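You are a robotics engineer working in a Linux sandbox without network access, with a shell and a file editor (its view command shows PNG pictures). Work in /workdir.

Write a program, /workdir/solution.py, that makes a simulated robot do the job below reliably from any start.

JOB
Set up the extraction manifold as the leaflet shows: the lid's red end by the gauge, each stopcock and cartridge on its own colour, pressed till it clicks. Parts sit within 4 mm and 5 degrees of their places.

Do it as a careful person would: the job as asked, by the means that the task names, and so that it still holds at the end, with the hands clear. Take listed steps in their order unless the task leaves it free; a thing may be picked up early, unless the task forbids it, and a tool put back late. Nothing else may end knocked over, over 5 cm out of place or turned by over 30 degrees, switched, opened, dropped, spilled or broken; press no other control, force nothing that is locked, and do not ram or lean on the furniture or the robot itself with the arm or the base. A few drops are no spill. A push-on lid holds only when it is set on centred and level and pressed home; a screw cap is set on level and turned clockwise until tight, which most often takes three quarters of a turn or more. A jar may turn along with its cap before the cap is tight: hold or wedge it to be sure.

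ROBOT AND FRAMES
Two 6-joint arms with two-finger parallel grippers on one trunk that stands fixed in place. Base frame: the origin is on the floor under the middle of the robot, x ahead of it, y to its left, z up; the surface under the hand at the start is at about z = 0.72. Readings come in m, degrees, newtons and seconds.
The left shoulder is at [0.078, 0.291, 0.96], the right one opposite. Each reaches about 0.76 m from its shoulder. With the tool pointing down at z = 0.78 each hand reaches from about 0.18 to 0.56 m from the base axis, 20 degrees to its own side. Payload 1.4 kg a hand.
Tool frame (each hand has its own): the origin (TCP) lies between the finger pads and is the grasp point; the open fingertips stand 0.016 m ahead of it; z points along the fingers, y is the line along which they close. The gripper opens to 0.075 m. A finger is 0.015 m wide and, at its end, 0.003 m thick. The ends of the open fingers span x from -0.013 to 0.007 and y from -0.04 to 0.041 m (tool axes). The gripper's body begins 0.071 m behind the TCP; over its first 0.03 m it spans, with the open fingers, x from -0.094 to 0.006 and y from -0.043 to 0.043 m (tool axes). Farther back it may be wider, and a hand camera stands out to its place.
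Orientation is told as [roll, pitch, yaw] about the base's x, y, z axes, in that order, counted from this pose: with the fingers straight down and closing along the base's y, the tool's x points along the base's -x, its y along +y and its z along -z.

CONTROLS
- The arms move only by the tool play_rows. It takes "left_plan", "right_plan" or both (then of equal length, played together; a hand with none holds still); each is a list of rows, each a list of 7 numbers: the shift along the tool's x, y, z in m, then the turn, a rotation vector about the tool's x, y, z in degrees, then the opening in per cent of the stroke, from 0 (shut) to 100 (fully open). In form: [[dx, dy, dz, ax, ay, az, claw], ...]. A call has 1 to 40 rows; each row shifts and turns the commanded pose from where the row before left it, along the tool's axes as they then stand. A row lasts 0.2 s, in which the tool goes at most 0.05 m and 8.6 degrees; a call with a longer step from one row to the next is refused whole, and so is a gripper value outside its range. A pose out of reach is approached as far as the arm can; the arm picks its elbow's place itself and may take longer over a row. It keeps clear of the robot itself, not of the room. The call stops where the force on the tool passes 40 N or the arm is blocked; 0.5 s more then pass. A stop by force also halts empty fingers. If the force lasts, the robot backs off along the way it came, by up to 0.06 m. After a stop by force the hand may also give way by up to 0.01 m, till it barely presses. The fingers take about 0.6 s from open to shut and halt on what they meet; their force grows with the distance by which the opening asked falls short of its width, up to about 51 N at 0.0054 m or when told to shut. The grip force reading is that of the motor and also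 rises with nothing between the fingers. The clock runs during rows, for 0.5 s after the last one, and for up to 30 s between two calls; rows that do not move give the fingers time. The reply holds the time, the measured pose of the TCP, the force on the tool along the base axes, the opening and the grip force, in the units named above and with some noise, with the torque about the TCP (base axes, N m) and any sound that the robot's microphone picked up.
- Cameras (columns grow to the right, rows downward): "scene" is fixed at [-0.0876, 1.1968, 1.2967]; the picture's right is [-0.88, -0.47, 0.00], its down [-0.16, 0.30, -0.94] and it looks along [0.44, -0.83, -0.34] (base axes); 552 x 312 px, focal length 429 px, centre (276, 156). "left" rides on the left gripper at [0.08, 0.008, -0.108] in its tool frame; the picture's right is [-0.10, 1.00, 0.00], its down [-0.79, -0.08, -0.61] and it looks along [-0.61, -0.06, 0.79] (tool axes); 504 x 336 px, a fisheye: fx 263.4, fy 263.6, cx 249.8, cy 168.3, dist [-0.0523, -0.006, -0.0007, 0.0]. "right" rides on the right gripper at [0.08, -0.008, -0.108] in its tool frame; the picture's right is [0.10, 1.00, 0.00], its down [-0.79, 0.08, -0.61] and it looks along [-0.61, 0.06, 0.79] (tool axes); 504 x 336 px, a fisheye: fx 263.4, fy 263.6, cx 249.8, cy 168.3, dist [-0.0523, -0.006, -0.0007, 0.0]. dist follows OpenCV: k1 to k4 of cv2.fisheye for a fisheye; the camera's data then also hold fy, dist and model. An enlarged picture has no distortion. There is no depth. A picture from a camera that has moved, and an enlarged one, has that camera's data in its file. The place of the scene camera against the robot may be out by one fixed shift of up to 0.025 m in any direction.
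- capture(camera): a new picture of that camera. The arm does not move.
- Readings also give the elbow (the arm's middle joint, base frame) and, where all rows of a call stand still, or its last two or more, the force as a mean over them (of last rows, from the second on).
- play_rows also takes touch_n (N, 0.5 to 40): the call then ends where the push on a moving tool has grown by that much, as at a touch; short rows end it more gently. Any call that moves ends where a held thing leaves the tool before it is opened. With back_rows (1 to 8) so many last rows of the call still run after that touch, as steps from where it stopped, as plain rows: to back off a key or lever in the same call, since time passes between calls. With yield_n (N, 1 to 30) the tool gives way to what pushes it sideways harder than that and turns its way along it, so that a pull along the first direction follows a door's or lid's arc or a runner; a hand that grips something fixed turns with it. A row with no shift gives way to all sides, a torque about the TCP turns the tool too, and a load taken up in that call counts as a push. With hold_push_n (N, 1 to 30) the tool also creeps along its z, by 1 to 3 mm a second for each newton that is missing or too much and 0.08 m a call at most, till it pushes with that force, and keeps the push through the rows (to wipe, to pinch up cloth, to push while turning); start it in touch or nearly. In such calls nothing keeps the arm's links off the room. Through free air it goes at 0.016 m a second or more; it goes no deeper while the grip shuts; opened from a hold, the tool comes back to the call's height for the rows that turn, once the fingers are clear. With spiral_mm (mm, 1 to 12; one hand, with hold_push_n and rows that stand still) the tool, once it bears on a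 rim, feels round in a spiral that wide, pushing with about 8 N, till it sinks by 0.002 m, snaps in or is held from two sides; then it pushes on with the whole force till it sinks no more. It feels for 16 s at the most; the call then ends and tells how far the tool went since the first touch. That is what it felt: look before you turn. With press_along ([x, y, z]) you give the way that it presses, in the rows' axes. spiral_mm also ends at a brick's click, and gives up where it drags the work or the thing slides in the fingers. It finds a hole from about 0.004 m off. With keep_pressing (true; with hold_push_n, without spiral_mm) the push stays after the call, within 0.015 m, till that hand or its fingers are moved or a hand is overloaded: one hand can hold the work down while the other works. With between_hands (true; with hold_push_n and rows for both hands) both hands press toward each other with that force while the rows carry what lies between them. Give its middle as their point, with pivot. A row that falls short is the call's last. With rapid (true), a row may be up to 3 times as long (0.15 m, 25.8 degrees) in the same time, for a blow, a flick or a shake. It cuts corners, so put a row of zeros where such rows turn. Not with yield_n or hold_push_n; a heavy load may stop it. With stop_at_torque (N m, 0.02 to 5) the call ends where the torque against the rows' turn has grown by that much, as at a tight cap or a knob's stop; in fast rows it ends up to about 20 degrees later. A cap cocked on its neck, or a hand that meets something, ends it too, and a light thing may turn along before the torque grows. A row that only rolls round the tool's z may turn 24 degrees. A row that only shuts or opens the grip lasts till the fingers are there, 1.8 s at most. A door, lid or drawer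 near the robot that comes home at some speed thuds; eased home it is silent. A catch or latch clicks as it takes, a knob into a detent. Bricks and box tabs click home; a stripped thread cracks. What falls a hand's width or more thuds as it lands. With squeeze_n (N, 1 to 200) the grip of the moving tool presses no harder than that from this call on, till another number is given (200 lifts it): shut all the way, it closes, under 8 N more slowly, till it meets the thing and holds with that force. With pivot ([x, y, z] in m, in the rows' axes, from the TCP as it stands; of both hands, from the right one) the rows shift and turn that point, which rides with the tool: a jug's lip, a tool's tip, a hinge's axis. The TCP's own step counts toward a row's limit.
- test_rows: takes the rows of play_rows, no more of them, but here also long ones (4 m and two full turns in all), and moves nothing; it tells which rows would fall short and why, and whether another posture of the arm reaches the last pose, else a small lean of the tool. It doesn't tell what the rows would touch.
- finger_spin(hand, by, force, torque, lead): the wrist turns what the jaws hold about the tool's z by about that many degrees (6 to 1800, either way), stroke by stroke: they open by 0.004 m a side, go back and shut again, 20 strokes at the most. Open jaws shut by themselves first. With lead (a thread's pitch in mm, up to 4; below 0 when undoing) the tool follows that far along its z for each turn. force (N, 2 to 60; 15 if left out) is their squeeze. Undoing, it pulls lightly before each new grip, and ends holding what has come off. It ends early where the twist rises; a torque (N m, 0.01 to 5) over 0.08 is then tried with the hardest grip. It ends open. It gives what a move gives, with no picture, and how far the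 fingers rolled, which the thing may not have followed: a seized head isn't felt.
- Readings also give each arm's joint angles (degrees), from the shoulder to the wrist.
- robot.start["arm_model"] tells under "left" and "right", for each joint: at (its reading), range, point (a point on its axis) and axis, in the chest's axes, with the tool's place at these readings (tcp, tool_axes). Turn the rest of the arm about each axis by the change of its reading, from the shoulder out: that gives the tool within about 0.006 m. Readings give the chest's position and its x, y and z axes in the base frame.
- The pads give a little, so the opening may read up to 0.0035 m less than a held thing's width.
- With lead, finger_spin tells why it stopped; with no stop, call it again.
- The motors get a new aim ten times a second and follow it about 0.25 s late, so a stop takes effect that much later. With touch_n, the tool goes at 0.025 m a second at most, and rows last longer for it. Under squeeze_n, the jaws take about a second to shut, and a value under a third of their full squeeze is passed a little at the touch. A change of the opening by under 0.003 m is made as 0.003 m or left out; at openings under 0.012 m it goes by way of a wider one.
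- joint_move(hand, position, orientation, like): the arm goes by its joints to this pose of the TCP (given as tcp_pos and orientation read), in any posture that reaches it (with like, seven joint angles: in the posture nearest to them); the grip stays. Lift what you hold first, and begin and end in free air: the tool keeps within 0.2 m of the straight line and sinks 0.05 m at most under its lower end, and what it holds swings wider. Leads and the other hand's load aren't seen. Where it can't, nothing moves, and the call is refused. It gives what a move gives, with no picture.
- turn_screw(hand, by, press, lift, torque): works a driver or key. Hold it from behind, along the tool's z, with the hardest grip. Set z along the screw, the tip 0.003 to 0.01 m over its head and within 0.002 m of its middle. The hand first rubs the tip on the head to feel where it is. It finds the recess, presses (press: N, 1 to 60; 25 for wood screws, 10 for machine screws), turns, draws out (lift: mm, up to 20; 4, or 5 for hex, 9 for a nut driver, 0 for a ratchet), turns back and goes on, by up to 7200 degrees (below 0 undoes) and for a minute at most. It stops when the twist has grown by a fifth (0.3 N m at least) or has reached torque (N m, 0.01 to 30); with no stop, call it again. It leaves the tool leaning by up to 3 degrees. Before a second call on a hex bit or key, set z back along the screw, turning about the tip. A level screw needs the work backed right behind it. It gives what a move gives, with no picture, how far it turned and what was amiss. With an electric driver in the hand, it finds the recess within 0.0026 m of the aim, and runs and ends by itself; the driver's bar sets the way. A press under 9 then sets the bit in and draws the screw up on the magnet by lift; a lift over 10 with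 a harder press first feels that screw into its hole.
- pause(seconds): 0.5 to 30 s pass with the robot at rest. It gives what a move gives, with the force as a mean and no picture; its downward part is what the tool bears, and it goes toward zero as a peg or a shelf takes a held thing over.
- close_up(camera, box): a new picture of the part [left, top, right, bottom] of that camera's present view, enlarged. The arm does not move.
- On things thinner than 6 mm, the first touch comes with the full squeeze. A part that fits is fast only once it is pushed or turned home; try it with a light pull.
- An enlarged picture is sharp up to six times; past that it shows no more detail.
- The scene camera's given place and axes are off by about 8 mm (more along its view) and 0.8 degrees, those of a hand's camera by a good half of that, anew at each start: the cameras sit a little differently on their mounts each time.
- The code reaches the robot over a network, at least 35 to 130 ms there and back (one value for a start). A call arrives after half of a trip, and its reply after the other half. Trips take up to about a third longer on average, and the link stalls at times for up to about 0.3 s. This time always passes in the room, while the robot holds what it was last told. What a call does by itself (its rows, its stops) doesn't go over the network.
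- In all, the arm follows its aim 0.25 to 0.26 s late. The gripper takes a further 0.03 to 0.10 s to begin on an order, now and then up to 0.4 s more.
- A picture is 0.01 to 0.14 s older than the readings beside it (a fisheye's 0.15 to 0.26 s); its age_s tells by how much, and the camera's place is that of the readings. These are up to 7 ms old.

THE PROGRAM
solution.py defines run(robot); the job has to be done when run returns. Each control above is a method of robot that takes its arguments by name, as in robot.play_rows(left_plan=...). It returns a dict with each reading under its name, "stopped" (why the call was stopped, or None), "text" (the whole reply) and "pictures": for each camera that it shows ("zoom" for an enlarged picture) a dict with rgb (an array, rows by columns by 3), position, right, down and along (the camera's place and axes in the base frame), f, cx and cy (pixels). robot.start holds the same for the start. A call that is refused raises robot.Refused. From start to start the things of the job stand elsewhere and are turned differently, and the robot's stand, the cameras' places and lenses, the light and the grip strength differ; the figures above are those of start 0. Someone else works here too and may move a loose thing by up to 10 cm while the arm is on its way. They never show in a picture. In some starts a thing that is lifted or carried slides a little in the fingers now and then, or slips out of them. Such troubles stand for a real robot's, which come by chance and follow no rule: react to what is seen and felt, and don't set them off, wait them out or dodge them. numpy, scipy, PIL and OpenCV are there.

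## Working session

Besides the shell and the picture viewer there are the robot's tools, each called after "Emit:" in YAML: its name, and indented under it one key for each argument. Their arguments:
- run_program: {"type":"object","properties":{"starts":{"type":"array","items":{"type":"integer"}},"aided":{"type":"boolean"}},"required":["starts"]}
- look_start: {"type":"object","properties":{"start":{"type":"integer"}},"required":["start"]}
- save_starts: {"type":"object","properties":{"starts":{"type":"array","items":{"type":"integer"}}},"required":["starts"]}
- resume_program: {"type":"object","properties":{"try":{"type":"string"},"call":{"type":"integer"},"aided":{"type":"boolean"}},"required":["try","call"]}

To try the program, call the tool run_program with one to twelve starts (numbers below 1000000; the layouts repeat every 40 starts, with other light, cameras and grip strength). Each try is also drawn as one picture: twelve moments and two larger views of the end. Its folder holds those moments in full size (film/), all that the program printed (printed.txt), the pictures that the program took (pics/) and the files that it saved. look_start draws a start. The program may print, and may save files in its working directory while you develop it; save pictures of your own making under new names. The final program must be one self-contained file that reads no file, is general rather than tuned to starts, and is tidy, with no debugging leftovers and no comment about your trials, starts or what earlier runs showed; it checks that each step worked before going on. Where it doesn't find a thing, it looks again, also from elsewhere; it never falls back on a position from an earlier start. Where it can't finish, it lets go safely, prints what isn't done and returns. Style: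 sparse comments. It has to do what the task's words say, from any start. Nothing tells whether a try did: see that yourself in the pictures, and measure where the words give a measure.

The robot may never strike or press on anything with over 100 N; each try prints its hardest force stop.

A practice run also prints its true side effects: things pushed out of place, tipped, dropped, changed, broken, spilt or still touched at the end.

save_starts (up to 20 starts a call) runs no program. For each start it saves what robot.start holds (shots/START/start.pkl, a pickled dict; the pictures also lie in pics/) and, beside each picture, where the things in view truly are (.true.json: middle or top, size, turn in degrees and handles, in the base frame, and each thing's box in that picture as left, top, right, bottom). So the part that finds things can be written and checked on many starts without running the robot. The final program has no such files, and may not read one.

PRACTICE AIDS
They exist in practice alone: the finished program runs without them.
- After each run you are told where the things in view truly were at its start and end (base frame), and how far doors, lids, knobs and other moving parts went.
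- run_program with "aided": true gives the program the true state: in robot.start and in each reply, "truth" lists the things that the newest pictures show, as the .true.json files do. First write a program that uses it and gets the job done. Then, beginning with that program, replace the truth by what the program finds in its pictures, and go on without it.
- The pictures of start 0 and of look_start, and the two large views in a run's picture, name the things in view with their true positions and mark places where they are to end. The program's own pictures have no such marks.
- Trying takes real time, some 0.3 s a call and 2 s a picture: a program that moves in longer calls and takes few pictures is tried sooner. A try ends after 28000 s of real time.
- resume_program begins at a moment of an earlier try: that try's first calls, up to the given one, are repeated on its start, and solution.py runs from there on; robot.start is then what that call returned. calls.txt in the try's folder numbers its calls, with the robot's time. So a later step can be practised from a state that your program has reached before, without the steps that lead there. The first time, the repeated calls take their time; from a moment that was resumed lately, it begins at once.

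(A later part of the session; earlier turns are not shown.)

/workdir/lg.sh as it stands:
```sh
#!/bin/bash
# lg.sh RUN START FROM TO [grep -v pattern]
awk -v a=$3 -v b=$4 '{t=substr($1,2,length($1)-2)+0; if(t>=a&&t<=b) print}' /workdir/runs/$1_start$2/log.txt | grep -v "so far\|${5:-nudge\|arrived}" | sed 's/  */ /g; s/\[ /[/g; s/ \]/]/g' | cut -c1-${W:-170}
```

```bash
cd /workdir && cat src/60_space.py src/62_grips.py src/64_routes.py
```

```text
# ---------------------------------------------------------------- keeping clear

def finger_back(z):
    return np.interp(-z, (-0.016, 0.037, 0.052), (-0.009, -0.052, -0.094))


def under_finger(points, margin=0.0):
    """Whether points in the tool frame lie within a finger's outline."""
    x, z = points[..., 0], points[..., 2]
    return (z < 0.016 + margin) & (x < 0.006 + margin) & (x > finger_back(z) - 1.3 * margin)


def hand_spheres():
    """Spheres that cover the shut hand, with a margin that grows away from the tips: x, y, z, radius, jaw."""
    spheres = []
    for z, count in (0.015, 3), (0.011, 3), (0.006, 4), (0, 4), (-0.008, 4), (-0.018, 4), (-0.03, 4), (-0.044, 4):
        r = np.interp(-z, (-0.015, 0.012, 0.052), (0.001, 0.0033, 0.011))
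        spheres += [(x, jaw * r, z, 1.4 * r - 0.0004, jaw) for x in np.linspace(finger_back(z) + r, 0.006 - r, count) for jaw in (1, -1)]
    spheres += [(x, y, -0.068, 0.022, 0) for x in (-0.08, -0.056, -0.032, -0.008) for y in (-0.028, 0, 0.028)]
    spheres += [(-0.044, 0, z, 0.04, 0) for z in (-0.105, -0.135)]
    return np.array(spheres + [(0.02, 0, -0.118, 0.015, 0), (0.045, 0, -0.118, 0.015, 0), (0.08, 0, -0.112, 0.032, 0)])


HAND = hand_spheres()
LINKS = np.array([(0, 0, 1, 0.048), (0, 1, 0, 0.048), (0.25, 0.75, 0, 0.045), (0.5, 0.5, 0, 0.045), (0.8, 0.2, 0, 0.05)])
BODY = Solids.join([box(DARK, 260, 760, 0, 1000, -10), box(DARK, 352, 870, 795, 852), box(DARK, 200, 300, 0, 1500, -60)])


def arm_spheres(arm, q, gap, load=np.zeros((0, 4))):
    """Centres and radii of spheres that cover the arm and its load, for a stack of postures."""
    origins, axes, T = chain(arm.side, q)
    motor = origins[:, 4:5] + 0.055 * SIDES[arm.side] * axes[:, 4:5]
    local = np.r_[HAND[:, :3], load[:, :3]] + np.r_[HAND[:, 4], 0 * load[:, 3]][:, None] * EY * np.reshape(gap, (-1, 1, 1)) / 2
    centres = np.concatenate([local @ T[:, :3, :3].transpose(0, 2, 1) + T[:, None, :3, 3], LINKS[:, :3] @ origins[:, 2:5], motor], 1)
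    return apply(arm.base, centres), np.r_[HAND[:, 3], load[:, 3], LINKS[:, 3], 0.047]


def load_spheres(thing, grasp):
    """Spheres that cover a held thing, in the tool frame."""
    length, width, height = EXTENT[thing.kind]
    if thing.kind in LYING:
        points = [(0, 0, z, width / 2 + 0.002) for z in np.arange(width / 2, height, 0.01)]
    else:
        points = [(x, y, 0.012, 0.014) for x in np.linspace(-1, 1, 11) * (length / 2 - 0.01) for y in np.array([-1, 0, 1]) * (width / 2 - 0.01)]
    points = np.array(points)
    return np.c_[apply(inv(grasp), points[:, :3]), points[:, 3]]


def load_of(arm):
    return load_spheres(arm.held, arm.grasp) if arm.held else np.zeros((0, 4))


def arm_solids(arm, q):
    """An arm in this posture as something to be kept well away from."""
    centres, radii = arm_spheres(arm, q[None], arm.gap)
    big = radii > 0.03
    return [solid(DARK, arm.fk(q) @ pose(None, (-0.04, 0, -0.035)), (65, 70, 60), False)] + [
        tube(DARK, r, z - r, z + r, x=x, y=y) for (x, y, z), r in zip(1000 * centres[0, big], 1000 * radii[big] + np.where(np.flatnonzero(big) < len(HAND), 20, 45))]


def self_slack(arm, q):
    """How far the hand's camera stays from its own forearm."""
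    origins, _, T = chain(arm.side, q)
    camera = T[..., :3, 3] + T[..., :3, :3] @ HAND[-1, :3]
    return norm(LINKS[1:, :3] @ origins[..., 2:5, :] - camera[..., None, :]).min(-1) - 0.08


def reachable(arm, T):
    """Joint angles for tool poses, and a slack that is negative where they can't be used."""
    q, slack = arm.ik(T)
    return q, np.minimum(slack - 3 * DEG, 5 * self_slack(arm, q))


def posts_under(points):
    """Columns that stand in for whatever these landmarks are on."""
    tops = {}
    for x, y, z in 1000 * points:
        cell = round(x / 30), round(y / 30)
        tops[cell] = max(z, tops.get(cell, 0))
    return [tube(DARK, 24, 700, z + 10, x=30 * i, y=30 * j) for (i, j), z in tops.items()]


class Space:
    def __init__(self, groups, outline=None):
        self.solids, self.outline = Solids.join(groups), outline

    def room(self, centres, radii):
        """The clearance of a thing at rest, which also has to stay where the bench is known to be."""
        inward = unit(np.roll(self.outline, -1, 0) - self.outline) @ [[0, 1], [-1, 0]]
        footing = ((centres[..., None, :2] - self.outline) * inward).sum(-1).min((-2, -1))
        return np.minimum(self.clearance(centres, radii, 0.035), footing + 0.015)

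    def clearance(self, centres, radii, cap=0.02):
        """For each set of spheres, the least distance to a solid, up to the cap."""
        P = centres.reshape(-1, 3).astype(np.float32)
        r = np.tile(radii, len(centres)).astype(np.float32)
        low, high = (P - r[:, None] - cap).T.copy(), (P + r[:, None] + cap).T.copy()
        gaps = np.full(len(P), cap, np.float32)
        for T, size, rounded in zip(self.solids.pose, self.solids.size, self.solids.round):
            size = np.array([size[:2].max(), size[:2].max(), size[2]]) if rounded else size
            least, most = T[:3, 3] - abs(T[:3, :3]) @ size, T[:3, 3] + abs(T[:3, :3]) @ size
            near = np.flatnonzero((low[2] < most[2]) & (low[0] < most[0]) & (high[0] > least[0]) & (low[1] < most[1]) & (high[1] > least[1]))
            if len(near):
                local = (P[near] - T[:3, 3]) @ T[:3, :3]
                out = np.c_[norm(local[:, :2]), abs(local[:, 2])] - size[1:] if rounded else abs(local) - size
                gaps[near] = np.minimum(gaps[near], norm(np.maximum(out, 0)) + np.minimum(out.max(1), 0) - r[near])
        return gaps.reshape(centres.shape[:2]).min(1)


def headroom(centres, radii):
    return (centres[..., 2] - radii).min(-1) - TABLE


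def raised(arm, q):
    """This posture, and others that hold the hand higher."""
    T = arm.fk(q)
    inward = unit((shoulder(arm.side) - T[:3, 3]) * (1, 1, 0))
    shifts = np.array([h * (EZ + r * inward) for h in (0.03, 0.06, 0.1, 0.15, 0.2) for r in (0, 0.7)])
    above, slack = reachable(arm, shifted(T, shifts))
    swung = q - np.outer((7, 14, 22, 32), (0, DEG, 0, 0, 0, 0))
    return np.r_[[q], above[(slack > 0) & (abs(above - q).max(1) < 1)], swung]


def span(a, b):
    """Roughly the farthest that any part of the arm goes between two postures."""
    return norm((b - a) * (0.55, 0.5, 0.4, 0.25, 0.2, 0.15))


def clear_path(arm, start, goal, space, gap, load):
    """Postures to pass on the way to the goal, clear of what is known and above what may have been moved."""
    def measure(q):
        centres, radii = arm_spheres(arm, q, gap, load)
        height = headroom(centres, radii)
        return np.minimum(space.clearance(centres, radii, 0.03), height), height, arm.fk(q)[:, :3, 3]

    def shortfall(a, b):
        q = np.linspace(a, b, int(span(a, b) / 0.02) + 2)
        room, height, tcp = measure(q)
        away = tcp[:, None] - end_tcp
        wanted = np.minimum((end_room - 0.003 + 0.15 * norm(away)).min(1), 0.025)
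        high = np.minimum((end_height - 0.01 + 1.5 * np.maximum(norm(away[..., :2]) - 0.04, 0)).min(1), 0.135)
        return max((wanted - room).max(), 0.1 * (high - height).max(), -self_slack(arm, q).min(), 0)

    end_room, end_height, end_tcp = measure(np.array([start, goal]))
    ups = [(q, shortfall(start, q)) for q in raised(arm, start)]
    downs = [(q, shortfall(goal, q)) for q in raised(arm, goal)]
    ways = sorted(((span(start, a) + span(a, b) + span(b, goal) + 100 * max(up, down), a, b, max(up, down))
                   for (a, up), (b, down) in product(ups, downs)), key=lambda way: way[0])
    least, path = 0.012, None
    for _, a, b, short in ways:
        if short < least:
            short = max(short, shortfall(a, b))
            if short < least:
                least, path = short - 0.001, [a, b, goal]
    return path


def vantages(arm, point):
    """Postures from which the hand's camera sees a point well clear of the fingers, and the camera's places."""
    azimuth, elevation, roll, away = np.array(list(product(
        np.arange(0, 360, 15) * DEG, np.array([15, 25, 35, 50, 65, 80]) * DEG, np.arange(0, 360, 30) * DEG, (0.2, 0.27, 0.35, 0.45)))).T
    R = turn(2, azimuth) @ turn(1, math.pi / 2 + elevation) @ turn(2, roll)
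    eyes = point - away[:, None] * R[:, :, 2]
    q, slack = reachable(arm, pose(R @ turn(0, -17 * DEG), eyes) @ inv(arm.mount))
    return q[slack > 0], eyes[slack > 0]


def in_sight(eyes, point, centres, radii):
    """Whether the lines from the eyes to the point pass all these spheres."""
    way = eyes - point
    t = np.clip((centres - point) @ way.T / (way ** 2).sum(1), 0, 1)
    return (norm(point + t[..., None] * way - centres[:, None]) > radii[:, None]).all(0)
# ---------------------------------------------------------------- choosing grips

TURNS = 48
PUSH = 16
TILTS = (-120, -105, -90, -75, -60, -50, -42, -30, -15, 0, 15, 30, 45, 55, 62, 70, 80, 90, 105, 120, 132)
PADS = np.array([-0.002, 0, 0.01])
TIP_CORNERS = np.array([[0.0055, 0, 0.016], [-0.009, 0, 0.016]])
# Where a part may be pinched: the stretch of its axis, its width there, heights, depth of the axis in the fingers, cost.
LUER = (1, 9), 4.7, (-2, 1), 4.2, 2
PINCHES = {
    "vial": [((0, 92), 16, (72, 82), 7, 0), ((0, 92), 16, (15, 45), 7, 1)],
    "stopcock": [((9, 41), 13, (31, 36, 38.5, 42.5), 6, 0), ((9, 41), 13, (38.5,), 3.4, 2.5), LUER],
    "cartridge": [((12, 71), 15, (20, 28, 37, 45, 53), 7.8, 0), ((12, 71), 15, (28, 50), 4.2, 2.5), LUER],
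}
RING = np.array([heading(a) for a in np.arange(0, 360, 10) * DEG])
KNOBS = {
    "vial": np.zeros((0, 3)),
    "stopcock": np.r_[list(product((-1.7, 1.7), (-12, -9), np.linspace(13, 27, 5))), 6.4 * RING + 9 * EZ] / 1000,
    "cartridge": np.r_[10.5 * RING + 72 * EZ, 7.4 * RING + 12 * EZ, 4 * RING + 9 * EZ] / 1000,
}
SPINS = pose(turn(2, np.arange(TURNS) * 2 * math.pi / TURNS))


@dataclass
class Grips:
    """Tool poses in a thing's frame; those of a round part are each tried at all turns about its axis."""
    pose: np.ndarray
    width: np.ndarray
    cost: np.ndarray
    spins: np.ndarray


def tilt_of(grasp):
    return math.atan2(-grasp[2, 0], -grasp[2, 2])


def contact(kind, grasp, span):
    """How much of this stretch of the axis lies between the pads."""
    axis = np.arange(*span, 0.5)[:, None] * EZ / 1000
    return under_finger(apply(inv(grasp), axis), -0.001).sum() * 0.0005


def fouls(kind, grasps, width):
    """Whether the pads would meet a handle or a flange first."""
    back = inv(grasps)
    knobs = KNOBS[kind] @ np.swapaxes(back[..., :3, :3], -1, -2) + back[..., None, :3, 3]
    return (under_finger(knobs, 0.0015) & (abs(knobs[..., 1]) > width[..., None] / 2 + 0.0002)).any(-1)


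@cache
def grips_for(kind):
    if kind not in PINCHES:
        return bar_grips(kind)
    found = []
    for (span, width, heights, depth, base), tilt in product(PINCHES[kind], np.array(TILTS) * DEG):
        along = np.array([math.sin(tilt), 0, math.cos(tilt)])
        across = cross(along, EY) * (1 if tilt >= 0 else -1)
        pad = along * (along @ (-0.002, 0, 0.011)) + across * ((TIP_CORNERS @ across).max() - depth / 1000)
        R = turn(1, -tilt) @ DOWN
        for height in heights if abs(tilt) > 48 * DEG or not base else ():
            grasp = pose(R, height / 1000 * EZ - R @ pad)
            length = contact(kind, grasp, span)
            if length >= min(0.0062, width / 1000 - 0.001) and not fouls(kind, SPINS @ grasp, np.array(width / 1000)).all():
                cost = base + max(0.011 - length, 0) * 120 + min(max(tilt - 45 * DEG, -0.7 * tilt, 0), 0.8) * 0.8
                found.append((grasp, width / 1000, cost))
    if kind == "stopcock":
        # End to end, which serves to lay it down elsewhere.
        for side, x in product((1, -1), (0.001, -0.002, -0.0045)):
            R = turn(0, side * math.pi / 2)
            found.append((pose(R, 0.0205 * EZ - R @ (x, 0, 0.0115)), 0.041, 1 + 200 * abs(x + 0.002)))
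    return Grips(*map(np.array, zip(*found)), SPINS)


def bar_grips(kind):
    """Pinches across the carrier's top deck or the lid's bar."""
    width, depth = {"carrier": (0.032, 0.012), "lid": (0.028, 0.0145)}[kind]
    found = []
    for x, tilt, side, lean in product(np.arange(-1, 2) * 0.02, np.r_[-30:51:10, 55] * DEG, (0, math.pi), np.r_[-18:19:6] * DEG):
        R = turn(0, lean) @ turn(2, side) @ turn(1, -tilt) @ DOWN
        tip = TIP_CORNERS.mean(0) - 0.005 * EZ
        lowest = ((TIP_CORNERS - tip) @ R[2]).min()
        if kind == "lid":
            lowest -= abs(math.sin(lean)) * (width / 2 + 0.005)
        place = (x, 0, EXTENT[kind][2] - depth - lowest) - R @ tip
        found.append((pose(R, place), width, (x / 0.025) ** 2 + abs(tilt) + (lean / (11 * DEG)) ** 2))
    return Grips(*map(np.array, zip(*found)), SPINS[:1])


@dataclass(eq=False)
class Station:
    """A place where a thing can rest: in what (None for the bench), where in it, and how deep."""
    host: Thing
    local: np.ndarray
    depth: float = 0.0
    cost: float = 0.0
    free_turn: bool = True
    clicks: bool = False
    drop: float = 0.0

    @property
    def pose(self):
        return self.host.pose @ self.local if self.host else self.local

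    @property
    def seat(self):
        return shifted(self.pose, -self.drop * EZ)

    @property
    def mouth(self):
        return apply(self.pose, self.depth * EZ)

    @property
    def lift(self):
        return self.depth + 0.018

    @property
    def upright(self):
        return self.pose[2, 2] > 0.7

    def holds(self, thing):
        miss = twist_of(inv(self.seat) @ thing.pose, np.zeros(3))
        if thing.kind in LYING:
            square = miss[2] < 0.0055 and thing.axis @ self.pose[:3, 2] > math.cos(8 * DEG)
        else:
            square = miss[2] < 0.008 and norm(miss[3:]) < 4.5 * DEG
        fast = thing.fast or not self.clicks and thing.kind != "lid"
        return square and fast and thing.host is self.host and norm(miss[:2]) < 0.012


def opening(kind, width, upright):
    """The least gap with which the fingers come and go."""
    return np.maximum(width, 0.021 * (upright and kind == "cartridge")) + (0.005 if kind in PINCHES else 0.008)


def hardest_push(arm, q):
    """The downward push at which the command would lie so far beyond the tool that the arm counts as blocked."""
    J = jacobian(arm.side, q, PADS)
    give = J[..., 2, :] / STIFFNESS
    lead = (J @ give[..., None])[..., 0]
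    spare = np.where(give > 0, q - LOW, HIGH - q) / (abs(give) + 1e-9)
    return np.minimum(np.minimum(0.095 / norm(lead[..., :3]), 14.5 * DEG / norm(lead[..., 3:])), spare.min(-1))


def visit_costs(arm, kind, grips, station, space, per_metre=0.0, grace=0.0):
    """The cost of each grip, at each turn, on a thing at this station; infinite where it can't be had.

    A grace of 1 waives the margins, for a thing that is already in hand."""
    T = station.pose @ grips.spins @ grips.pose[:, None]
    gap = np.broadcast_to(opening(kind, grips.width, station.upright)[:, None], T.shape[:2])
    tips = T[..., 2, 3] + (T[..., 2, :3] @ TIP_CORNERS.T).min(-1) - abs(T[..., 2, 1]) * (gap / 2 + 0.002)
    which = np.flatnonzero((tips > TABLE + 0.0003 - 0.005 * grace) & (T[..., 2, 2] < 0.1 + 0.2 * grace))
    T, gap = T.reshape(-1, 4, 4)[which], gap.ravel()[which]
    q, slack = reachable(arm, T)
    above, spare = reachable(arm, shifted(T, station.lift * EZ))
    slack = np.minimum(slack, spare)
    costs = np.full(tips.size, np.inf)
    keep = (slack > -3.5 * DEG * grace) & (abs(above - q).max(-1, initial=0) < 1)
    if keep.any():
        centres, radii = arm_spheres(arm, q[keep], gap[keep])
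        clear = np.minimum(space.clearance(centres, radii, 0.008), space.clearance(centres + 0.02 * EZ, radii, 0.008))
        if kind in LYING:
            # No neighbour may stand between the fingers.
            clear = np.minimum(clear, space.clearance(*arm_spheres(arm, q[keep], 0), 0.008))
        cost = 1.5 * np.maximum(1 - slack[keep] / (8 * DEG), 0) ** 2 + 1.5 * np.exp(-np.maximum(clear, -0.01) / 0.002)
        cost += 0.15 * q[keep, 5] ** 2 + per_metre * span(q[keep], arm.q)
        if station.host and kind in WEIGHT:
            cost += 3 * np.maximum(1 - (above[keep, 2] - 20 * DEG) / (35 * DEG), 0) ** 2
        if kind in LYING and not grace:
            cost += 3 * np.maximum(1 - (np.minimum(q, above)[keep, 2] - 32 * DEG) / (10 * DEG), 0) ** 2
        if station.clicks:
            cost += np.maximum(PUSH - hardest_push(arm, q[keep]), 0) ** 2 / 8
        costs[which[keep]] = np.where((clear > -0.004 - 0.001 * grace) & (headroom(centres, radii) > -0.005 * grace), cost, np.inf)
    return costs.reshape(tips.shape)
# ------------------------------------------------- routes from a thing's place to its goal

RELAY = 3.0
# Heights at which a fingertip catches behind the bar of a big thing.
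HOOKS = {"lid": (0.018, 0.025), "carrier": (0.055,)}
CHANCE = np.random.default_rng(1)


@dataclass
class Shove:
    """A push with the shut fingertips, from a pose just behind the thing."""
    thing: Thing
    arm: Arm
    start: np.ndarray
    way: np.ndarray
    length: float


@dataclass
class Leg:
    """One pick and one put."""
    cost: float
    arm: Arm
    grasp: np.ndarray
    width: float
    station: Station


def squared(place):
    """A round part's pose without its turn about its axis, and that turn in steps."""
    R = frame_along(place[:3, 2], EX if place[2, 2] > 0.7 else EZ)
    return pose(R, place[:3, 3]), round(yaw_of(R.T @ place[:3, :3]) / (2 * math.pi) * TURNS)


@cache
def own_costs(kind):
    """What each grip costs in itself, at each turn about the thing's axis."""
    grips = grips_for(kind)
    foul = kind in LYING and fouls(kind, grips.spins @ grips.pose[:, None], grips.width[:, None])
    return np.where(foul, np.inf, grips.cost[:, None])


def pick_costs(thing, arms, space):
    """What it costs each arm to get each grip on the thing where it is."""
    here, roll = squared(thing.pose) if thing.kind in LYING else (thing.pose, 0)
    return np.roll([visit_costs(arm, thing.kind, grips_for(thing.kind), Station(None, here, thing.depth), space, 0.3) for arm in arms], -roll, 2)


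def easiest_pick(thing, arms, space):
    return (own_costs(thing.kind) + pick_costs(thing, arms, space)).min()


def route(thing, goals, relays, arms, space, whim=0.0, limit=np.inf):
    """The first leg of the cheapest way to a goal; relays() gives places to set the thing down between.

    Whim adds that much chance to the costs, so that a grip that failed is not tried for ever.
    No pick may cost more than the limit, the grip's own cost apart."""
    kind, grips, own = thing.kind, grips_for(thing.kind), own_costs(thing.kind)
    turns = len(grips.spins)

    def afford(costs):
        return np.where(costs < limit + whim, costs, np.inf)

    picks = own + afford(pick_costs(thing, arms, space)) + whim * CHANCE.random((len(arms), *own.shape))
    if not np.isfinite(picks).any():
        return None

    def table(station):
        return np.array([visit_costs(arm, kind, grips, station, space) for arm in arms])

    tables = [table(goal) for goal in goals]
    puts = [goal.cost + (t.min(-1, keepdims=True) + 0 * own.clip(0, 1) if goal.free_turn else t) for goal, t in zip(goals, tables)]
    stations = list(goals)
    if np.min(np.array(puts) + picks) > np.min(picks) + RELAY + 1:
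        stops = [(s, t) for s in relays() for t in [table(s)] if np.isfinite(t).any()]
        shift = (np.arange(turns) + np.arange(turns)[:, None]) % turns
        for _ in range(2):
            onward = own + np.min(puts, 0)
            puts, stations = puts[:len(goals)], list(goals)
            for station, t in stops:
                # What it costs to get on from the relay, for each turn that the thing may be left in.
                rolled = t[..., shift]
                value = (afford(rolled) + onward[:, :, None]).min((0, 1, 3))
                if np.isfinite(value).any():
                    puts.append(RELAY + station.cost + (rolled + value[:, None]).min(2))
                    stations.append(replace(station, cost=np.minimum(value - value.min(), 5)))
    total = np.array(puts) + picks
    s, a, g, f = np.unravel_index(total.argmin(), total.shape)
    if np.isfinite(total.min()):
        return Leg(total.min(), arms[a], grips.spins[f] @ grips.pose[g], grips.width[g], stations[s])
    return None


def free_spots(thing, space, count):
    """Places on the bench, well apart, where the thing could lie clear of everything."""
    spheres = load_spheres(thing, np.eye(4))
    grid = product(np.arange(0.29, 0.66, 0.025), np.arange(-0.35, 0.4, 0.025), np.arange(0, 360, 30) * DEG)
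    if thing.kind in LYING:
        places = np.array([squared(laid(thing.kind, 0, *spot, 0, TABLE).pose)[0] for spot in grid])
    else:
        places = np.array([flat(x, y, TABLE, yaw) for x, y, yaw in grid])
    centres = spheres[:, :3] @ places[:, :3, :3].transpose(0, 2, 1) + places[:, None, :3, 3]
    room = space.room(centres, spheres[:, 3])
    middles = centres.mean(1)
    worth = np.where(room > 0.012, 6 * room - norm(middles[:, :2] - (0.35, 0)), -np.inf)
    spots = []
    for _ in range(count):
        k = worth.argmax()
        if np.isfinite(worth[k]):
            spots.append(Station(None, places[k], 0, 30 * (0.035 - room[k])))
            alike = (places[:, :3, :3] * places[k, :3, :3]).sum((1, 2)) > 2.9
            worth[alike & (norm(middles - middles[k]) < 0.07)] = -np.inf
    return spots


def pusher(thing, spot, shift, heights, arms, space):
    """The arm that best pushes the thing at this spot, and its pose with the shut fingertips just behind it; or None."""
    azimuth, tilt, roll, behind, height = np.array(list(product(
        np.arange(0, 360, 30) * DEG, np.arange(0, 61, 15) * DEG, np.arange(0, 360, 30) * DEG,
        (0.016, 0.022, 0.029, 0.037, 0.048), heights))).T
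    R = turn(2, azimuth) @ turn(1, -tilt) @ turn(2, roll) @ DOWN
    tips = spot - behind[:, None] * unit(shift) - R @ TIP_CORNERS.mean(0)
    tips[:, 2] = (thing.at()[2] if thing.kind in HOOKS else thing.corners[:, 2].min()) + height - (R[:, 2] @ TIP_CORNERS.T).min(1)
    starts, costs = pose(R, tips), tilt + 40 * behind + 50 * height + np.maximum(-R[:, :, 2] @ unit(shift), 0)
    least, chosen = np.inf, None
    for arm in arms:
        q, slack = reachable(arm, np.array([shifted(starts, step) for step in (0 * EZ, shift, 0.025 * EZ)]))
        fit = np.flatnonzero((slack.min(0) > 0) & (np.ptp(q, axis=0).max(1) < 0.7))
        if len(fit):
            first, last = (arm_spheres(arm, postures[fit], 0) for postures in q[:2])
            clear = np.minimum(np.minimum(space.clearance(*first), space.clearance(*last)), headroom(*first) + 0.004)
            cost = costs[fit] + 2 * np.exp(-clear / 0.003) + 2 * np.exp(-slack.min(0)[fit] / (6 * DEG))
            cost[(clear < 0) | (Space([thing.hull]).clearance(*first) < 0.002)] = np.inf
            if cost.min() < least:
                least, chosen = cost.min(), (arm, starts[fit[cost.argmin()]])
    return chosen


def plan_shove(thing, arms, space):
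    """The shove that brings the thing to more room or within reach, if there is one."""
    spheres, big = load_spheres(thing, inv(thing.pose)), thing.kind in HOOKS
    ways = [way for way in RING if not big or abs(way @ thing.pose[:3, 1]) > 0.85]
    shifts = np.array([length * way for way in ways for length in (0, 0.015, 0.03, 0.045, 0.06)]).reshape(-1, 5, 3)
    room = space.room(spheres[:, :3] + shifts.reshape(-1, 1, 3), spheres[:, 3]).reshape(-1, 5)
    away = np.min([norm(thing.centre + shifts - shoulder(arm.side)) for arm in arms], 0)
    worth = (0.5 * room if big else 6 * room - 5 * np.maximum(away - 0.55, 0)) - abs(away - 0.45) + 0.01 * CHANCE.random(room.shape)
    worth[np.minimum.accumulate(room, 1) < np.minimum(room[:, :1], 0.012 if big else 0.003) - 0.001] = -np.inf
    for i, k in np.argwhere(np.isfinite(worth[:, 1:]) & (not big)) + (0, 1):
        worth[i, k] += 0.03 * max(8 - easiest_pick(thing.moved(pose(None, shifts[i, k])), arms, space), 0)
    better = worth > worth[:, :1] + 0.012
    for i, k in np.argwhere(better)[np.argsort(-worth[better])]:
        chosen = pusher(thing, thing.centre, shifts[i, k], HOOKS.get(thing.kind, [0.002]), arms, space)
        if chosen:
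            return Shove(thing, *chosen, ways[i], norm(shifts[i, k]) + 0.005)
    return None


def plan_rack_shove(rack, part, arms, space, rest):
    """Likewise for a rack that hems a part in; the rest is the space without the rack and the part."""
    spheres, choices = load_spheres(rack, inv(rack.pose)), []
    for local in EX, -EX, EY, -EY:
        way = rack.pose[:3, :3] @ local
        room = space.room(spheres[:, :3] + np.outer((0, 0.015, 0.03), way)[:, None], spheres[:, 3])
        cost = easiest_pick(part, arms, Space([rest.solids, rack.moved(pose(None, 0.025 * way)).hull]))
        if cost < 8 and room.min() > min(room[0], 0) - 0.001:
            chosen = pusher(rack, apply(rack.pose, local * (0.012 - EXTENT[rack.kind] / 2)), 0.04 * way, [0.008], arms, space)
            choices += [(cost, Shove(rack, *chosen, way, 0.032))] if chosen else []
    return min(choices, key=lambda choice: choice[0])[1] if choices else None
```

```bash
cd /workdir && cat src/70_bench.py src/90_dev.py; cat build.py
```

```text
# ---------------------------------------------------------------- what the robot knows of the bench

SURVEY = np.array([
    (57, 48, 48, 80, 122, 31), (50, 20, 100, 45, 115, -10), (57, -10, 141, 19, 134, -69), (45, 25, 96, 60, 130, -107),
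    (23, 18, 92, 54, 99, -104), (5, 0, 100, 72, 88, -15), (-29, -25, 145, 39, 60, 106), (-28, 6, 116, 37, 61, 108),
    (-41, 19, 99, 55, 55, 70), (-50, 0, 105, 68, 70, 0)]) * DEG
PARKED = np.array([-50, -22, 112, 75, 90, 0]) * DEG
PARTS = ("stopcock", "cartridge")


class Bench:
    def __init__(self, robot):
        self.robot = robot
        self.arms = [Arm(robot, side) for side in SIDES]
        self.arms[0].other, self.arms[1].other = self.arms[::-1]
        self.things, self.posts, self.shoved, self.marks, self.outline = [], [], [], np.zeros((0, 3)), None

    def the(self, kind, colour=UNKNOWN):
        return next((t for t in self.things if t.kind == kind and t.colour == colour), None)

    def others(self, *these):
        return [t for t in self.things if t not in these and not t.lost]

    def space(self, *without, arm=None):
        """All that is in the way but these things; given an arm, the other arm too."""
        other = arm_solids(arm.other, arm.other.q) if arm else []
        return Space([BODY] + [t.hull for t in self.others(*without)] + self.posts + other, self.outline)

    def racks_by(self, thing, within):
        """The racks that a part on the bench lies this close to."""
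        racks = [t for t in self.others(thing) if "rack" in t.kind and thing.kind in LYING and not thing.host]
        return [t for t in racks if Space([t.hull]).clearance(thing.corners[None], np.zeros(8), 0.1)[0] < within]

    def stack(self, thing):
        """The thing and all that rests on it."""
        return [thing] + [u for t in self.things if t.host is thing for u in self.stack(t)]

    def relocate(self, thing, place):
        change = place @ inv(thing.pose)
        for t in self.stack(thing):
            t.pose = change @ t.pose

    # -- pictures

    def view(self, picture, arm):
        other = arm.other
        centres, radii = arm_spheres(other, other.q[None], other.gap)
        return View(picture, arm, (centres[0], radii + 0.001))

    def picture(self, arm):
        return self.view(self.robot.capture(camera=arm.side)["pictures"][arm.side], arm)

    def zoom(self, arm, points, margin):
        """An enlarged picture of these points and a margin round them."""
        local = apply(inv(arm.tool @ arm.mount), points)
        pixels = arm.lens.project(local)
        low, high = pixels.min(0), pixels.max(0)
        size = max((high - low).max() + 2 * margin * arm.lens.f[0] / norm(local).mean(), 84)
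        if size > 260:
            return self.picture(arm)
        corner = np.clip((low + high - size) / 2, 0, arm.lens.size - size - 1)
        box = [int(v) for v in (*corner, *(corner + size))]
        return self.view(self.robot.close_up(camera=arm.side, box=box)["pictures"]["zoom"], arm)

    # -- the first look round

    def survey(self):
        views = [View(self.robot.start["pictures"][arm.side], arm) for arm in self.arms]
        for arm in self.arms:
            arm.anchor()
        for goals in zip(SURVEY, SURVEY[::-1]):
            before = [arm.motor for arm in self.arms]
            play({arm: arm.rows(arm.aims_for(arm.joint_path(q, arm.q, 1) + [q] * 2)) for arm, q in zip(self.arms, goals)})
            for arm, motor in zip(self.arms, before):
                arm.learn(motor)
                views.append(self.picture(arm))
        self.interpret(views)

    def interpret(self, views):
        marks = calibrate(self.arms, views)
        for arm in self.arms:
            arm.cast = bench_cast([v for v in views if v.arm is arm])
        overhead = Overhead(views, BENCH)
        for kind in SIGNS:
            found = find_big(kind, overhead, self.things)
            if found and found.quality > 0.3:
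                self.things.append(found.thing)
        for colour in range(6):
            fits = find_lying(PARTS, colour, overhead, self.things)
            for kind in PARTS:
                if self.the(kind + " rack"):
                    fits += find_standing(kind, colour, overhead, self.the(kind + " rack"), self.things)
                found = best([f for f in fits if f.thing.kind == kind and f.thing.centre[0] < 0.7])
                if found and found.quality > 0.35:
                    self.things.append(found.thing)
        if not self.things:
            raise Failed("nothing was found on the bench")
        self.level(views, marks)
        self.outline = cv2.convexHull(np.float32([t.corners[:, :2] for t in self.things]).reshape(-1, 2))[:, 0]
        self.count_vials()
        self.marks = marks[(marks > (0.24, -0.9, TABLE + 0.012)).all(1) & (marks < (0.95, 0.9, 1.05)).all(1)]
        self.fence()

    def count_vials(self):
        rack = self.the("vial rack")
        if rack and not rack.lost and not self.the("vial"):
            self.things += [Thing("vial", rack.pose @ flat(x, 0, SEAT["vial"], 0), UNKNOWN, rack, SUNK["vial"]) for x in row(0.04)]

    def fence(self):
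        """Landmarks that belong to none of the job's things are kept away from."""
        self.posts = []
        self.marks = self.marks[self.space().clearance(self.marks[:, None], np.zeros(1), 0.03) > 0.025]
        self.posts = posts_under(self.marks)

    def level(self, views, marks):
        """Turns the robot's frame so that what rests on the bench rests at its height."""
        feet = [t.at() for t in self.things if t.kind in SIGNS]
        for part in (t for t in self.things if t.axis[2] < 0.5):
            loose = spread_matrix((0.005, 0.01, 0.01), (0.3, 0.01, 0.6), frame_along(part.axis, EZ))
            part.pose = fit([part], loose, best_views(part, views, 8), self.others(part), 0.003).thing.pose
            feet += [part.at(LYING[part.kind][0]) - LYING[part.kind][1] * EZ] * 2
        middle = np.array([0.45, 0, TABLE])
        feet = np.array(feet).reshape(-1, 3) - middle
        X = np.c_[feet[:, :2], np.ones(len(feet))]
        by_x, by_y, height = np.linalg.solve(X.T @ X + np.diag([0.01, 0.01, 0.1]), X.T @ feet[:, 2])
        change = shifted(turned(np.eye(4), (-by_y, by_x, 0), middle), -height * EZ)
        marks[:] = apply(change, marks)
        for arm in self.arms:
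            arm.base = change @ arm.base
        for thing in self.things:
            thing.pose = rested(replace(thing, pose=change @ thing.pose))


def rested(thing):
    """The nearest pose in which the thing rests on the bench or stands in its rack."""
    if thing.kind in LYING and thing.axis[2] < 0.7:
        x, y, _ = thing.at(LYING[thing.kind][0])
        roll = yaw_of(frame_along(thing.axis, EZ).T @ thing.pose[:3, :3])
        return laid(thing.kind, thing.colour, x, y, math.atan2(thing.axis[1], thing.axis[0]), roll, TABLE).pose
    return flat(*thing.centre[:2], TABLE + SEAT.get(thing.kind, 0), yaw_of(thing.pose))
import pickle, time, traceback, glob, sys
np.set_printoptions(precision=2, suppress=True, linewidth=200)
DEV = dict(n=0, t=0.0, keys=None, calls=0, aims=None, log=None, last=[], t0=time.time())


def note(*a):
    line = " ".join([f"[{DEV['t']:.0f}]"] + [f"{x:.4g}" if isinstance(x, (float, np.floating)) else str(x) for x in a])
    DEV['last'] = DEV['last'][-1:] + [line]
    print(line, file=DEV['log'] or sys.stdout, flush=True)


def note_aims(arm, aims):
    DEV['aims'] = dict(aim0=arm.aim, motor0=arm.motor, aims=np.array(aims), who=sys._getframe(2).f_code.co_name)


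def note_nudge(arm, miss, change):
    note("  nudge", 1000 * miss[:2], miss[3:] / DEG, "by", change / DEG)


def note_leg(leg):
    note("leg", leg.arm.side, leg.cost, "tilt", tilt_of(leg.grasp) / DEG, 1000 * leg.grasp[:3, 3], f"w{leg.width} to", leg.station.host, leg.station.pose[:3, 3])


def note_reply(r, plans):
    DEV['t'] = r['time_s']
    if DEV['t'] > DEV.get('limit', 1e9):
        raise TimeoutError('limit')
    if DEV['keys'] is None:
        DEV['keys'] = {l.split(':')[0] for l in r['text'].splitlines()} | {s + '_mean force' for s in SIDES} | {'stops so far'}
    for l in r['text'].splitlines():
        if l.split(':')[0] not in DEV['keys'] and 'joints allow' not in l:
            note("SAYS", l)
    with open("moves.pkl", "ab") as f:
        for arm in plans:
            pickle.dump(dict(DEV['aims'] or {}, t=DEV['t'], side=arm.side, aim=arm.aim, motor=arm.motor, way=arm.way, weight=arm.weight, force=r[arm.side + '_ft_force'],
                             lead=arm.lead(arm.motor, arm.way), held=arm.held and arm.held.kind, stopped=r['stopped'], gap=arm.gap), f)
    DEV['aims'] = None


def overlay(view, things, others):
    im = view.rgb.copy()
    for o in outlines_of(things, view, others, 0.002):
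        for p, s in zip(o.pixels, o.scores()):
            cv2.circle(im, np.round(p * 8).astype(int), 7, (0, 255, 255) if s > 0.3 else (255, 0, 255), -1, cv2.LINE_AA, 3)
    return im


def plain(t):
    return dict(vars(t), host=None)


def note_fit(label, things, fits, others, extra=(), views=None):
    DEV['n'] += 1
    n, views = DEV['n'], views or fits[0].views
    for thing, found in zip(things, fits):
        new = found.thing
        note(f"fit{n}", label, thing, f"q{found.quality:.2f}", *[f"{s.mean():.2f}/{len(s)}" for s in found.scores if len(s) and len(views) > 1], 1000 * (new.centre - thing.centre),
             rotvec(new.pose[:3, :3] @ thing.pose[:3, :3].T) / DEG)
    data, shown = [], [f.thing for f in fits] + [t.moved(fits[-1].change) for t in extra]
    for i, v in enumerate(views):
        cv2.imwrite(f"f{n:03d}_{label}{i}.jpg", overlay(v, shown, others)[..., ::-1], [1, 85])
        data.append(dict(png=cv2.imencode(".png", v.rgb, [16, 1])[1], lens=vars(v.lens).copy(), side=v.arm.side, motor=v.motor, way=v.way, gap=v.gap, other_arm=v.other_arm,
                         q=v.q, pose=v.pose, mount=v.arm.mount, cast=v.arm.cast, base=v.arm.base, offset=v.arm.offset))
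    with open("fits.pkl", "ab") as f:
        pickle.dump(dict(n=n, t=DEV['t'], label=label, thing=[plain(t) for t in things], found=[plain(t) for t in shown], q=[f.quality for f in fits],
                         views=data, others=[plain(t) for t in others]), f)


def note_search(thing, found, views, others):
    note_fit("search", [thing], [found] if found else [], others, (), views) if views else note("no views")


def note_lid(label, job, lid, station):
    miss = twist_of(inv(station.pose) @ lid.pose, np.zeros(3))
    T = {t['name']: t for t in DEV.get('truth', [])}
    a, b = next((t for n, t in T.items() if 'tank' in n), None), next((t for n, t in T.items() if 'lid' in n), None)
    true = ""
    if a and b:
        d = (np.array(b['centre']) - a['centre']) @ turn(2, a['yaw'] * DEG)
        true = f"TRUE {1000 * d} z{b['centre'][2]} yaw {b['yaw'] - a['yaw']} tilt {b['tilt']} tank {a['centre']} {a['yaw']}"
    note("LID", label, 1000 * miss[:3], miss[3:] / DEG, true)


class Counted:
    def __init__(self, robot):
        self.robot, self.start, self.Refused = robot, robot.start, robot.Refused

    def __getattr__(self, name):
        def call(**k):
            DEV['calls'] += 1
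            r = getattr(self.robot, name)(**k)
            DEV['truth'] = list({t['name']: t for t in DEV.get('truth', []) + list(r.get('truth') or [])}.values())
            DEV['stamp'] = r.get('time_s', DEV.get('stamp'))
            return r
        return call


def note_checkpoint(job, label):
    r = job.robot.pause(seconds=0.5)
    for a in job.arms:
        a.read(r)
    ref = lambda t: t and job.things.index(t)
    state = dict(things=[dict(vars(t), host=ref(t.host)) for t in job.things], posts=[astuple(p) for p in job.posts], marks=job.marks, outline=job.outline, time=r['time_s'], calls=DEV['calls'],
                 arms=[{k: vars(v) if k == 'lens' else ref(v) if k == 'held' else v for k, v in vars(a).items() if k not in ('robot', 'reply', 'other')} for a in job.arms])
    pickle.dump(state, open(f"cp_{r['time_s']:.1f}.pkl", "wb"))
    note("CHECKPOINT", label, "call", DEV['calls'], f"cpu {time.process_time():.0f} wall {time.time() - DEV['t0']:.0f}")


def restore(robot, path=None):
    state = pickle.load(open(path or sorted(glob.glob(f"/workdir/runs/*_start{start_number()}*/cp_{robot.start['time_s']:.1f}.pkl"))[-1], "rb"))
    job = Job.__new__(Job)
    job.robot, job.things, job.posts, job.arms = robot, [Thing(**t) for t in state['things']], [Solids(*p) for p in state['posts']], []
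    job.shoved = []
    job.marks = state.get('marks', np.array([p.pose[0, :3, 3] + (p.size[0, 2] - 0.01) * EZ for p in job.posts]))
    job.outline = state.get('outline', cv2.convexHull(np.float32([t.corners[:, :2] for t in job.things]).reshape(-1, 2))[:, 0])
    for t in job.things:
        t.host = None if t.host is None else job.things[t.host]
    for d in state['arms']:
        a = Arm.__new__(Arm)
        a.__dict__.update(d, robot=robot, lens=Lens.__new__(Lens), held=None if d['held'] is None else job.things[d['held']])
        a.lens.__dict__.update(d['lens'])
        if robot:
            a.read(robot.start)
            a.anchor()
        job.arms.append(a)
    job.arms[0].other, job.arms[1].other = job.arms[::-1]
    DEV['calls'] = state['calls']
    return job


def start_number():
    import re
    return int(re.search(r"start(\d+)", os.getcwd()).group(1))


def dev_run(robot, steps):
    DEV['log'] = open("log.txt", "w")
    robot = Counted(robot)
    try:
        if robot.start['time_s'] > 1:
            job = restore(robot)
        else:
            job = Job(robot)
            job.take_stock()
            note("things", len(job.things))
            note_checkpoint(job, "survey")
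        steps(job)
    except Exception as e:
        traceback.print_exc(file=DEV['log'])
        print("EXC", repr(e), "after", DEV['last'][-1][:100])
    note("cpu", time.process_time())
import sys,glob,re
files=sorted(glob.glob('/workdir/src/[0-8]*.py'))
src='\n\n'.join(open(f).read().rstrip('\n')+'\n' for f in files)
if sys.argv[1]=='final':
    src=re.sub(r'(?m)^\s*note(_\w+)?\(.*\)\n','',src)
else:
    src+='\n\n'+open('/workdir/src/90_dev.py').read()+'\n\n'+open(f'/workdir/exp/{sys.argv[1]}.py').read()
compile(src,'solution.py','exec'); open('/workdir/solution.py','w').write(src); print(len(src.splitlines()),'lines')
```

```bash
cd /workdir && python3 build.py final && cat exp/w.py && ls runs | tail -20 && ./lg.sh 023 22 1540 1620 | cut -c1-200 | head -60
```

```text
2878 lines
whole_run = run
plain_move = Job.move


def capped_move(job, thing, shoves, limit):
    DEV['limit'] = min(DEV['t'] + (420 if thing.kind in SIGNS else 300), 2000)
    try:
        return plain_move(job, thing, shoves, limit)
    except TimeoutError:
        print("CAP", thing, round(DEV['t']))
        note("CAP", thing)
        if DEV['t'] > 2000 or thing.kind in SIGNS:
            raise
        DEV['limit'] = DEV['t'] + 100
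        job.let_go()
        return True
    finally:
        DEV['limit'] = 2100


Job.move = capped_move


def run(robot):
    def steps(job):
        for kind in STEPS:
            try:
                job.place([t for t in job.members(kind) if not t.fast and (kind != "cartridge" or job.the("stopcock", t.colour).fast)])
            except Failed as e:
                print("FAILED", e)
                if kind in SIGNS:
                    break
            if kind in PARTS and not job.lid_is_home():
                print("FAILED lid not level")
        job.park()
        print("DONE", round(DEV['t']))
    dev_run(robot, steps)
022_start48
022_start49
023_start20
023_start21
023_start22
023_start23
023_start24
023_start25
023_start26
023_start27
023_start28
023_start29
023_start30
023_start31
024_start108
024_start109
024_start148
024_start28
024_start68
024_start69
[1544] watch right -0.7522
[1544] travel right 12 [39.53 11.64 119.95 -14.68 66.76 61.95]
[1547] fit188 sight purple cartridge q0.48 0.70/39 0.38/56 [-0.02 0.89 -0.03] [0.28 -0.93 0.03]
[1547] fit188 sight lid q0.76 0.79/190 0.74/128 [1.61 -1.93 2.82] [-0.45 -0.65 0.35]
[1547] seat 1.807 purple stopcock -165 0
[1547] travel left 3 [13.45 52.61 49.17 77.83 151.85 90.36]
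[1549] watch right -0.64
[1549] travel right 6 [37.71 17.62 133.45 -45.18 61.71 94.2]
[1551] fit189 sight purple cartridge q0.51 0.79/38 0.39/66 [0.22 0.37 0.01] [0.09 0.11 -0.01]
[1551] fit189 sight lid q0.70 0.73/144 0.69/82 [0.1 -0.25 0.52] [0. 0.21 0.28]
[1557] aimed 5 [0.95 -0.66] [-0.44 -0.1 -0.07]
[1559] dipped [-0.42 0.77 -2.14]
[1560] PECK cartridge stopcock 0 [0.49 1.88 -7.62]
[1562] press 8 15.85 [-0.72 0.28 1.17] None
[1563] SAYS heard: snap
[1563] press 14 16.26 [-0.06 -1.9 -6.05] None
[1568] SAYS heard: pop
[1568] CHECKPOINT purple cartridge call 1082 cpu 163 wall 2312
[1568] watch left -0.3918
[1568] travel left 29 [-40.26 36.26 88.84 76.63 40.89 111.89]
[1576] anchored left True [0.05 -0.12 0.22 0.01 0.08 -0.17]
[1578] fit190 lid lid q0.81 [-5.43 -2.14 2.95] [0.39 0.78 -0.95]
[1578] LEVEL [-5.8 -1.98 2.95] [0.16 1.17 -0.21]
[1578] watch right -0.4149
[1578] travel right 31 [58.31 48.45 58.31 28.72 89.3 -107.48]
[1586] fit191 lid lid q0.81 [2.4 -1.47 -2.54] [-0.03 -0.99 0.34]
[1586] LEVEL [-3.15 -3.51 0.4] [0.1 0.18 0.13]
[1586] travel right 21 [25. -22. 112. 75. 90. 0.]
[1591] travel left 27 [0. -22. 112. 75. 90. 0.]
[1597] travel right 6 [0. -22. 112. 75. 90. 0.]
[1599] cpu 164.8
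```

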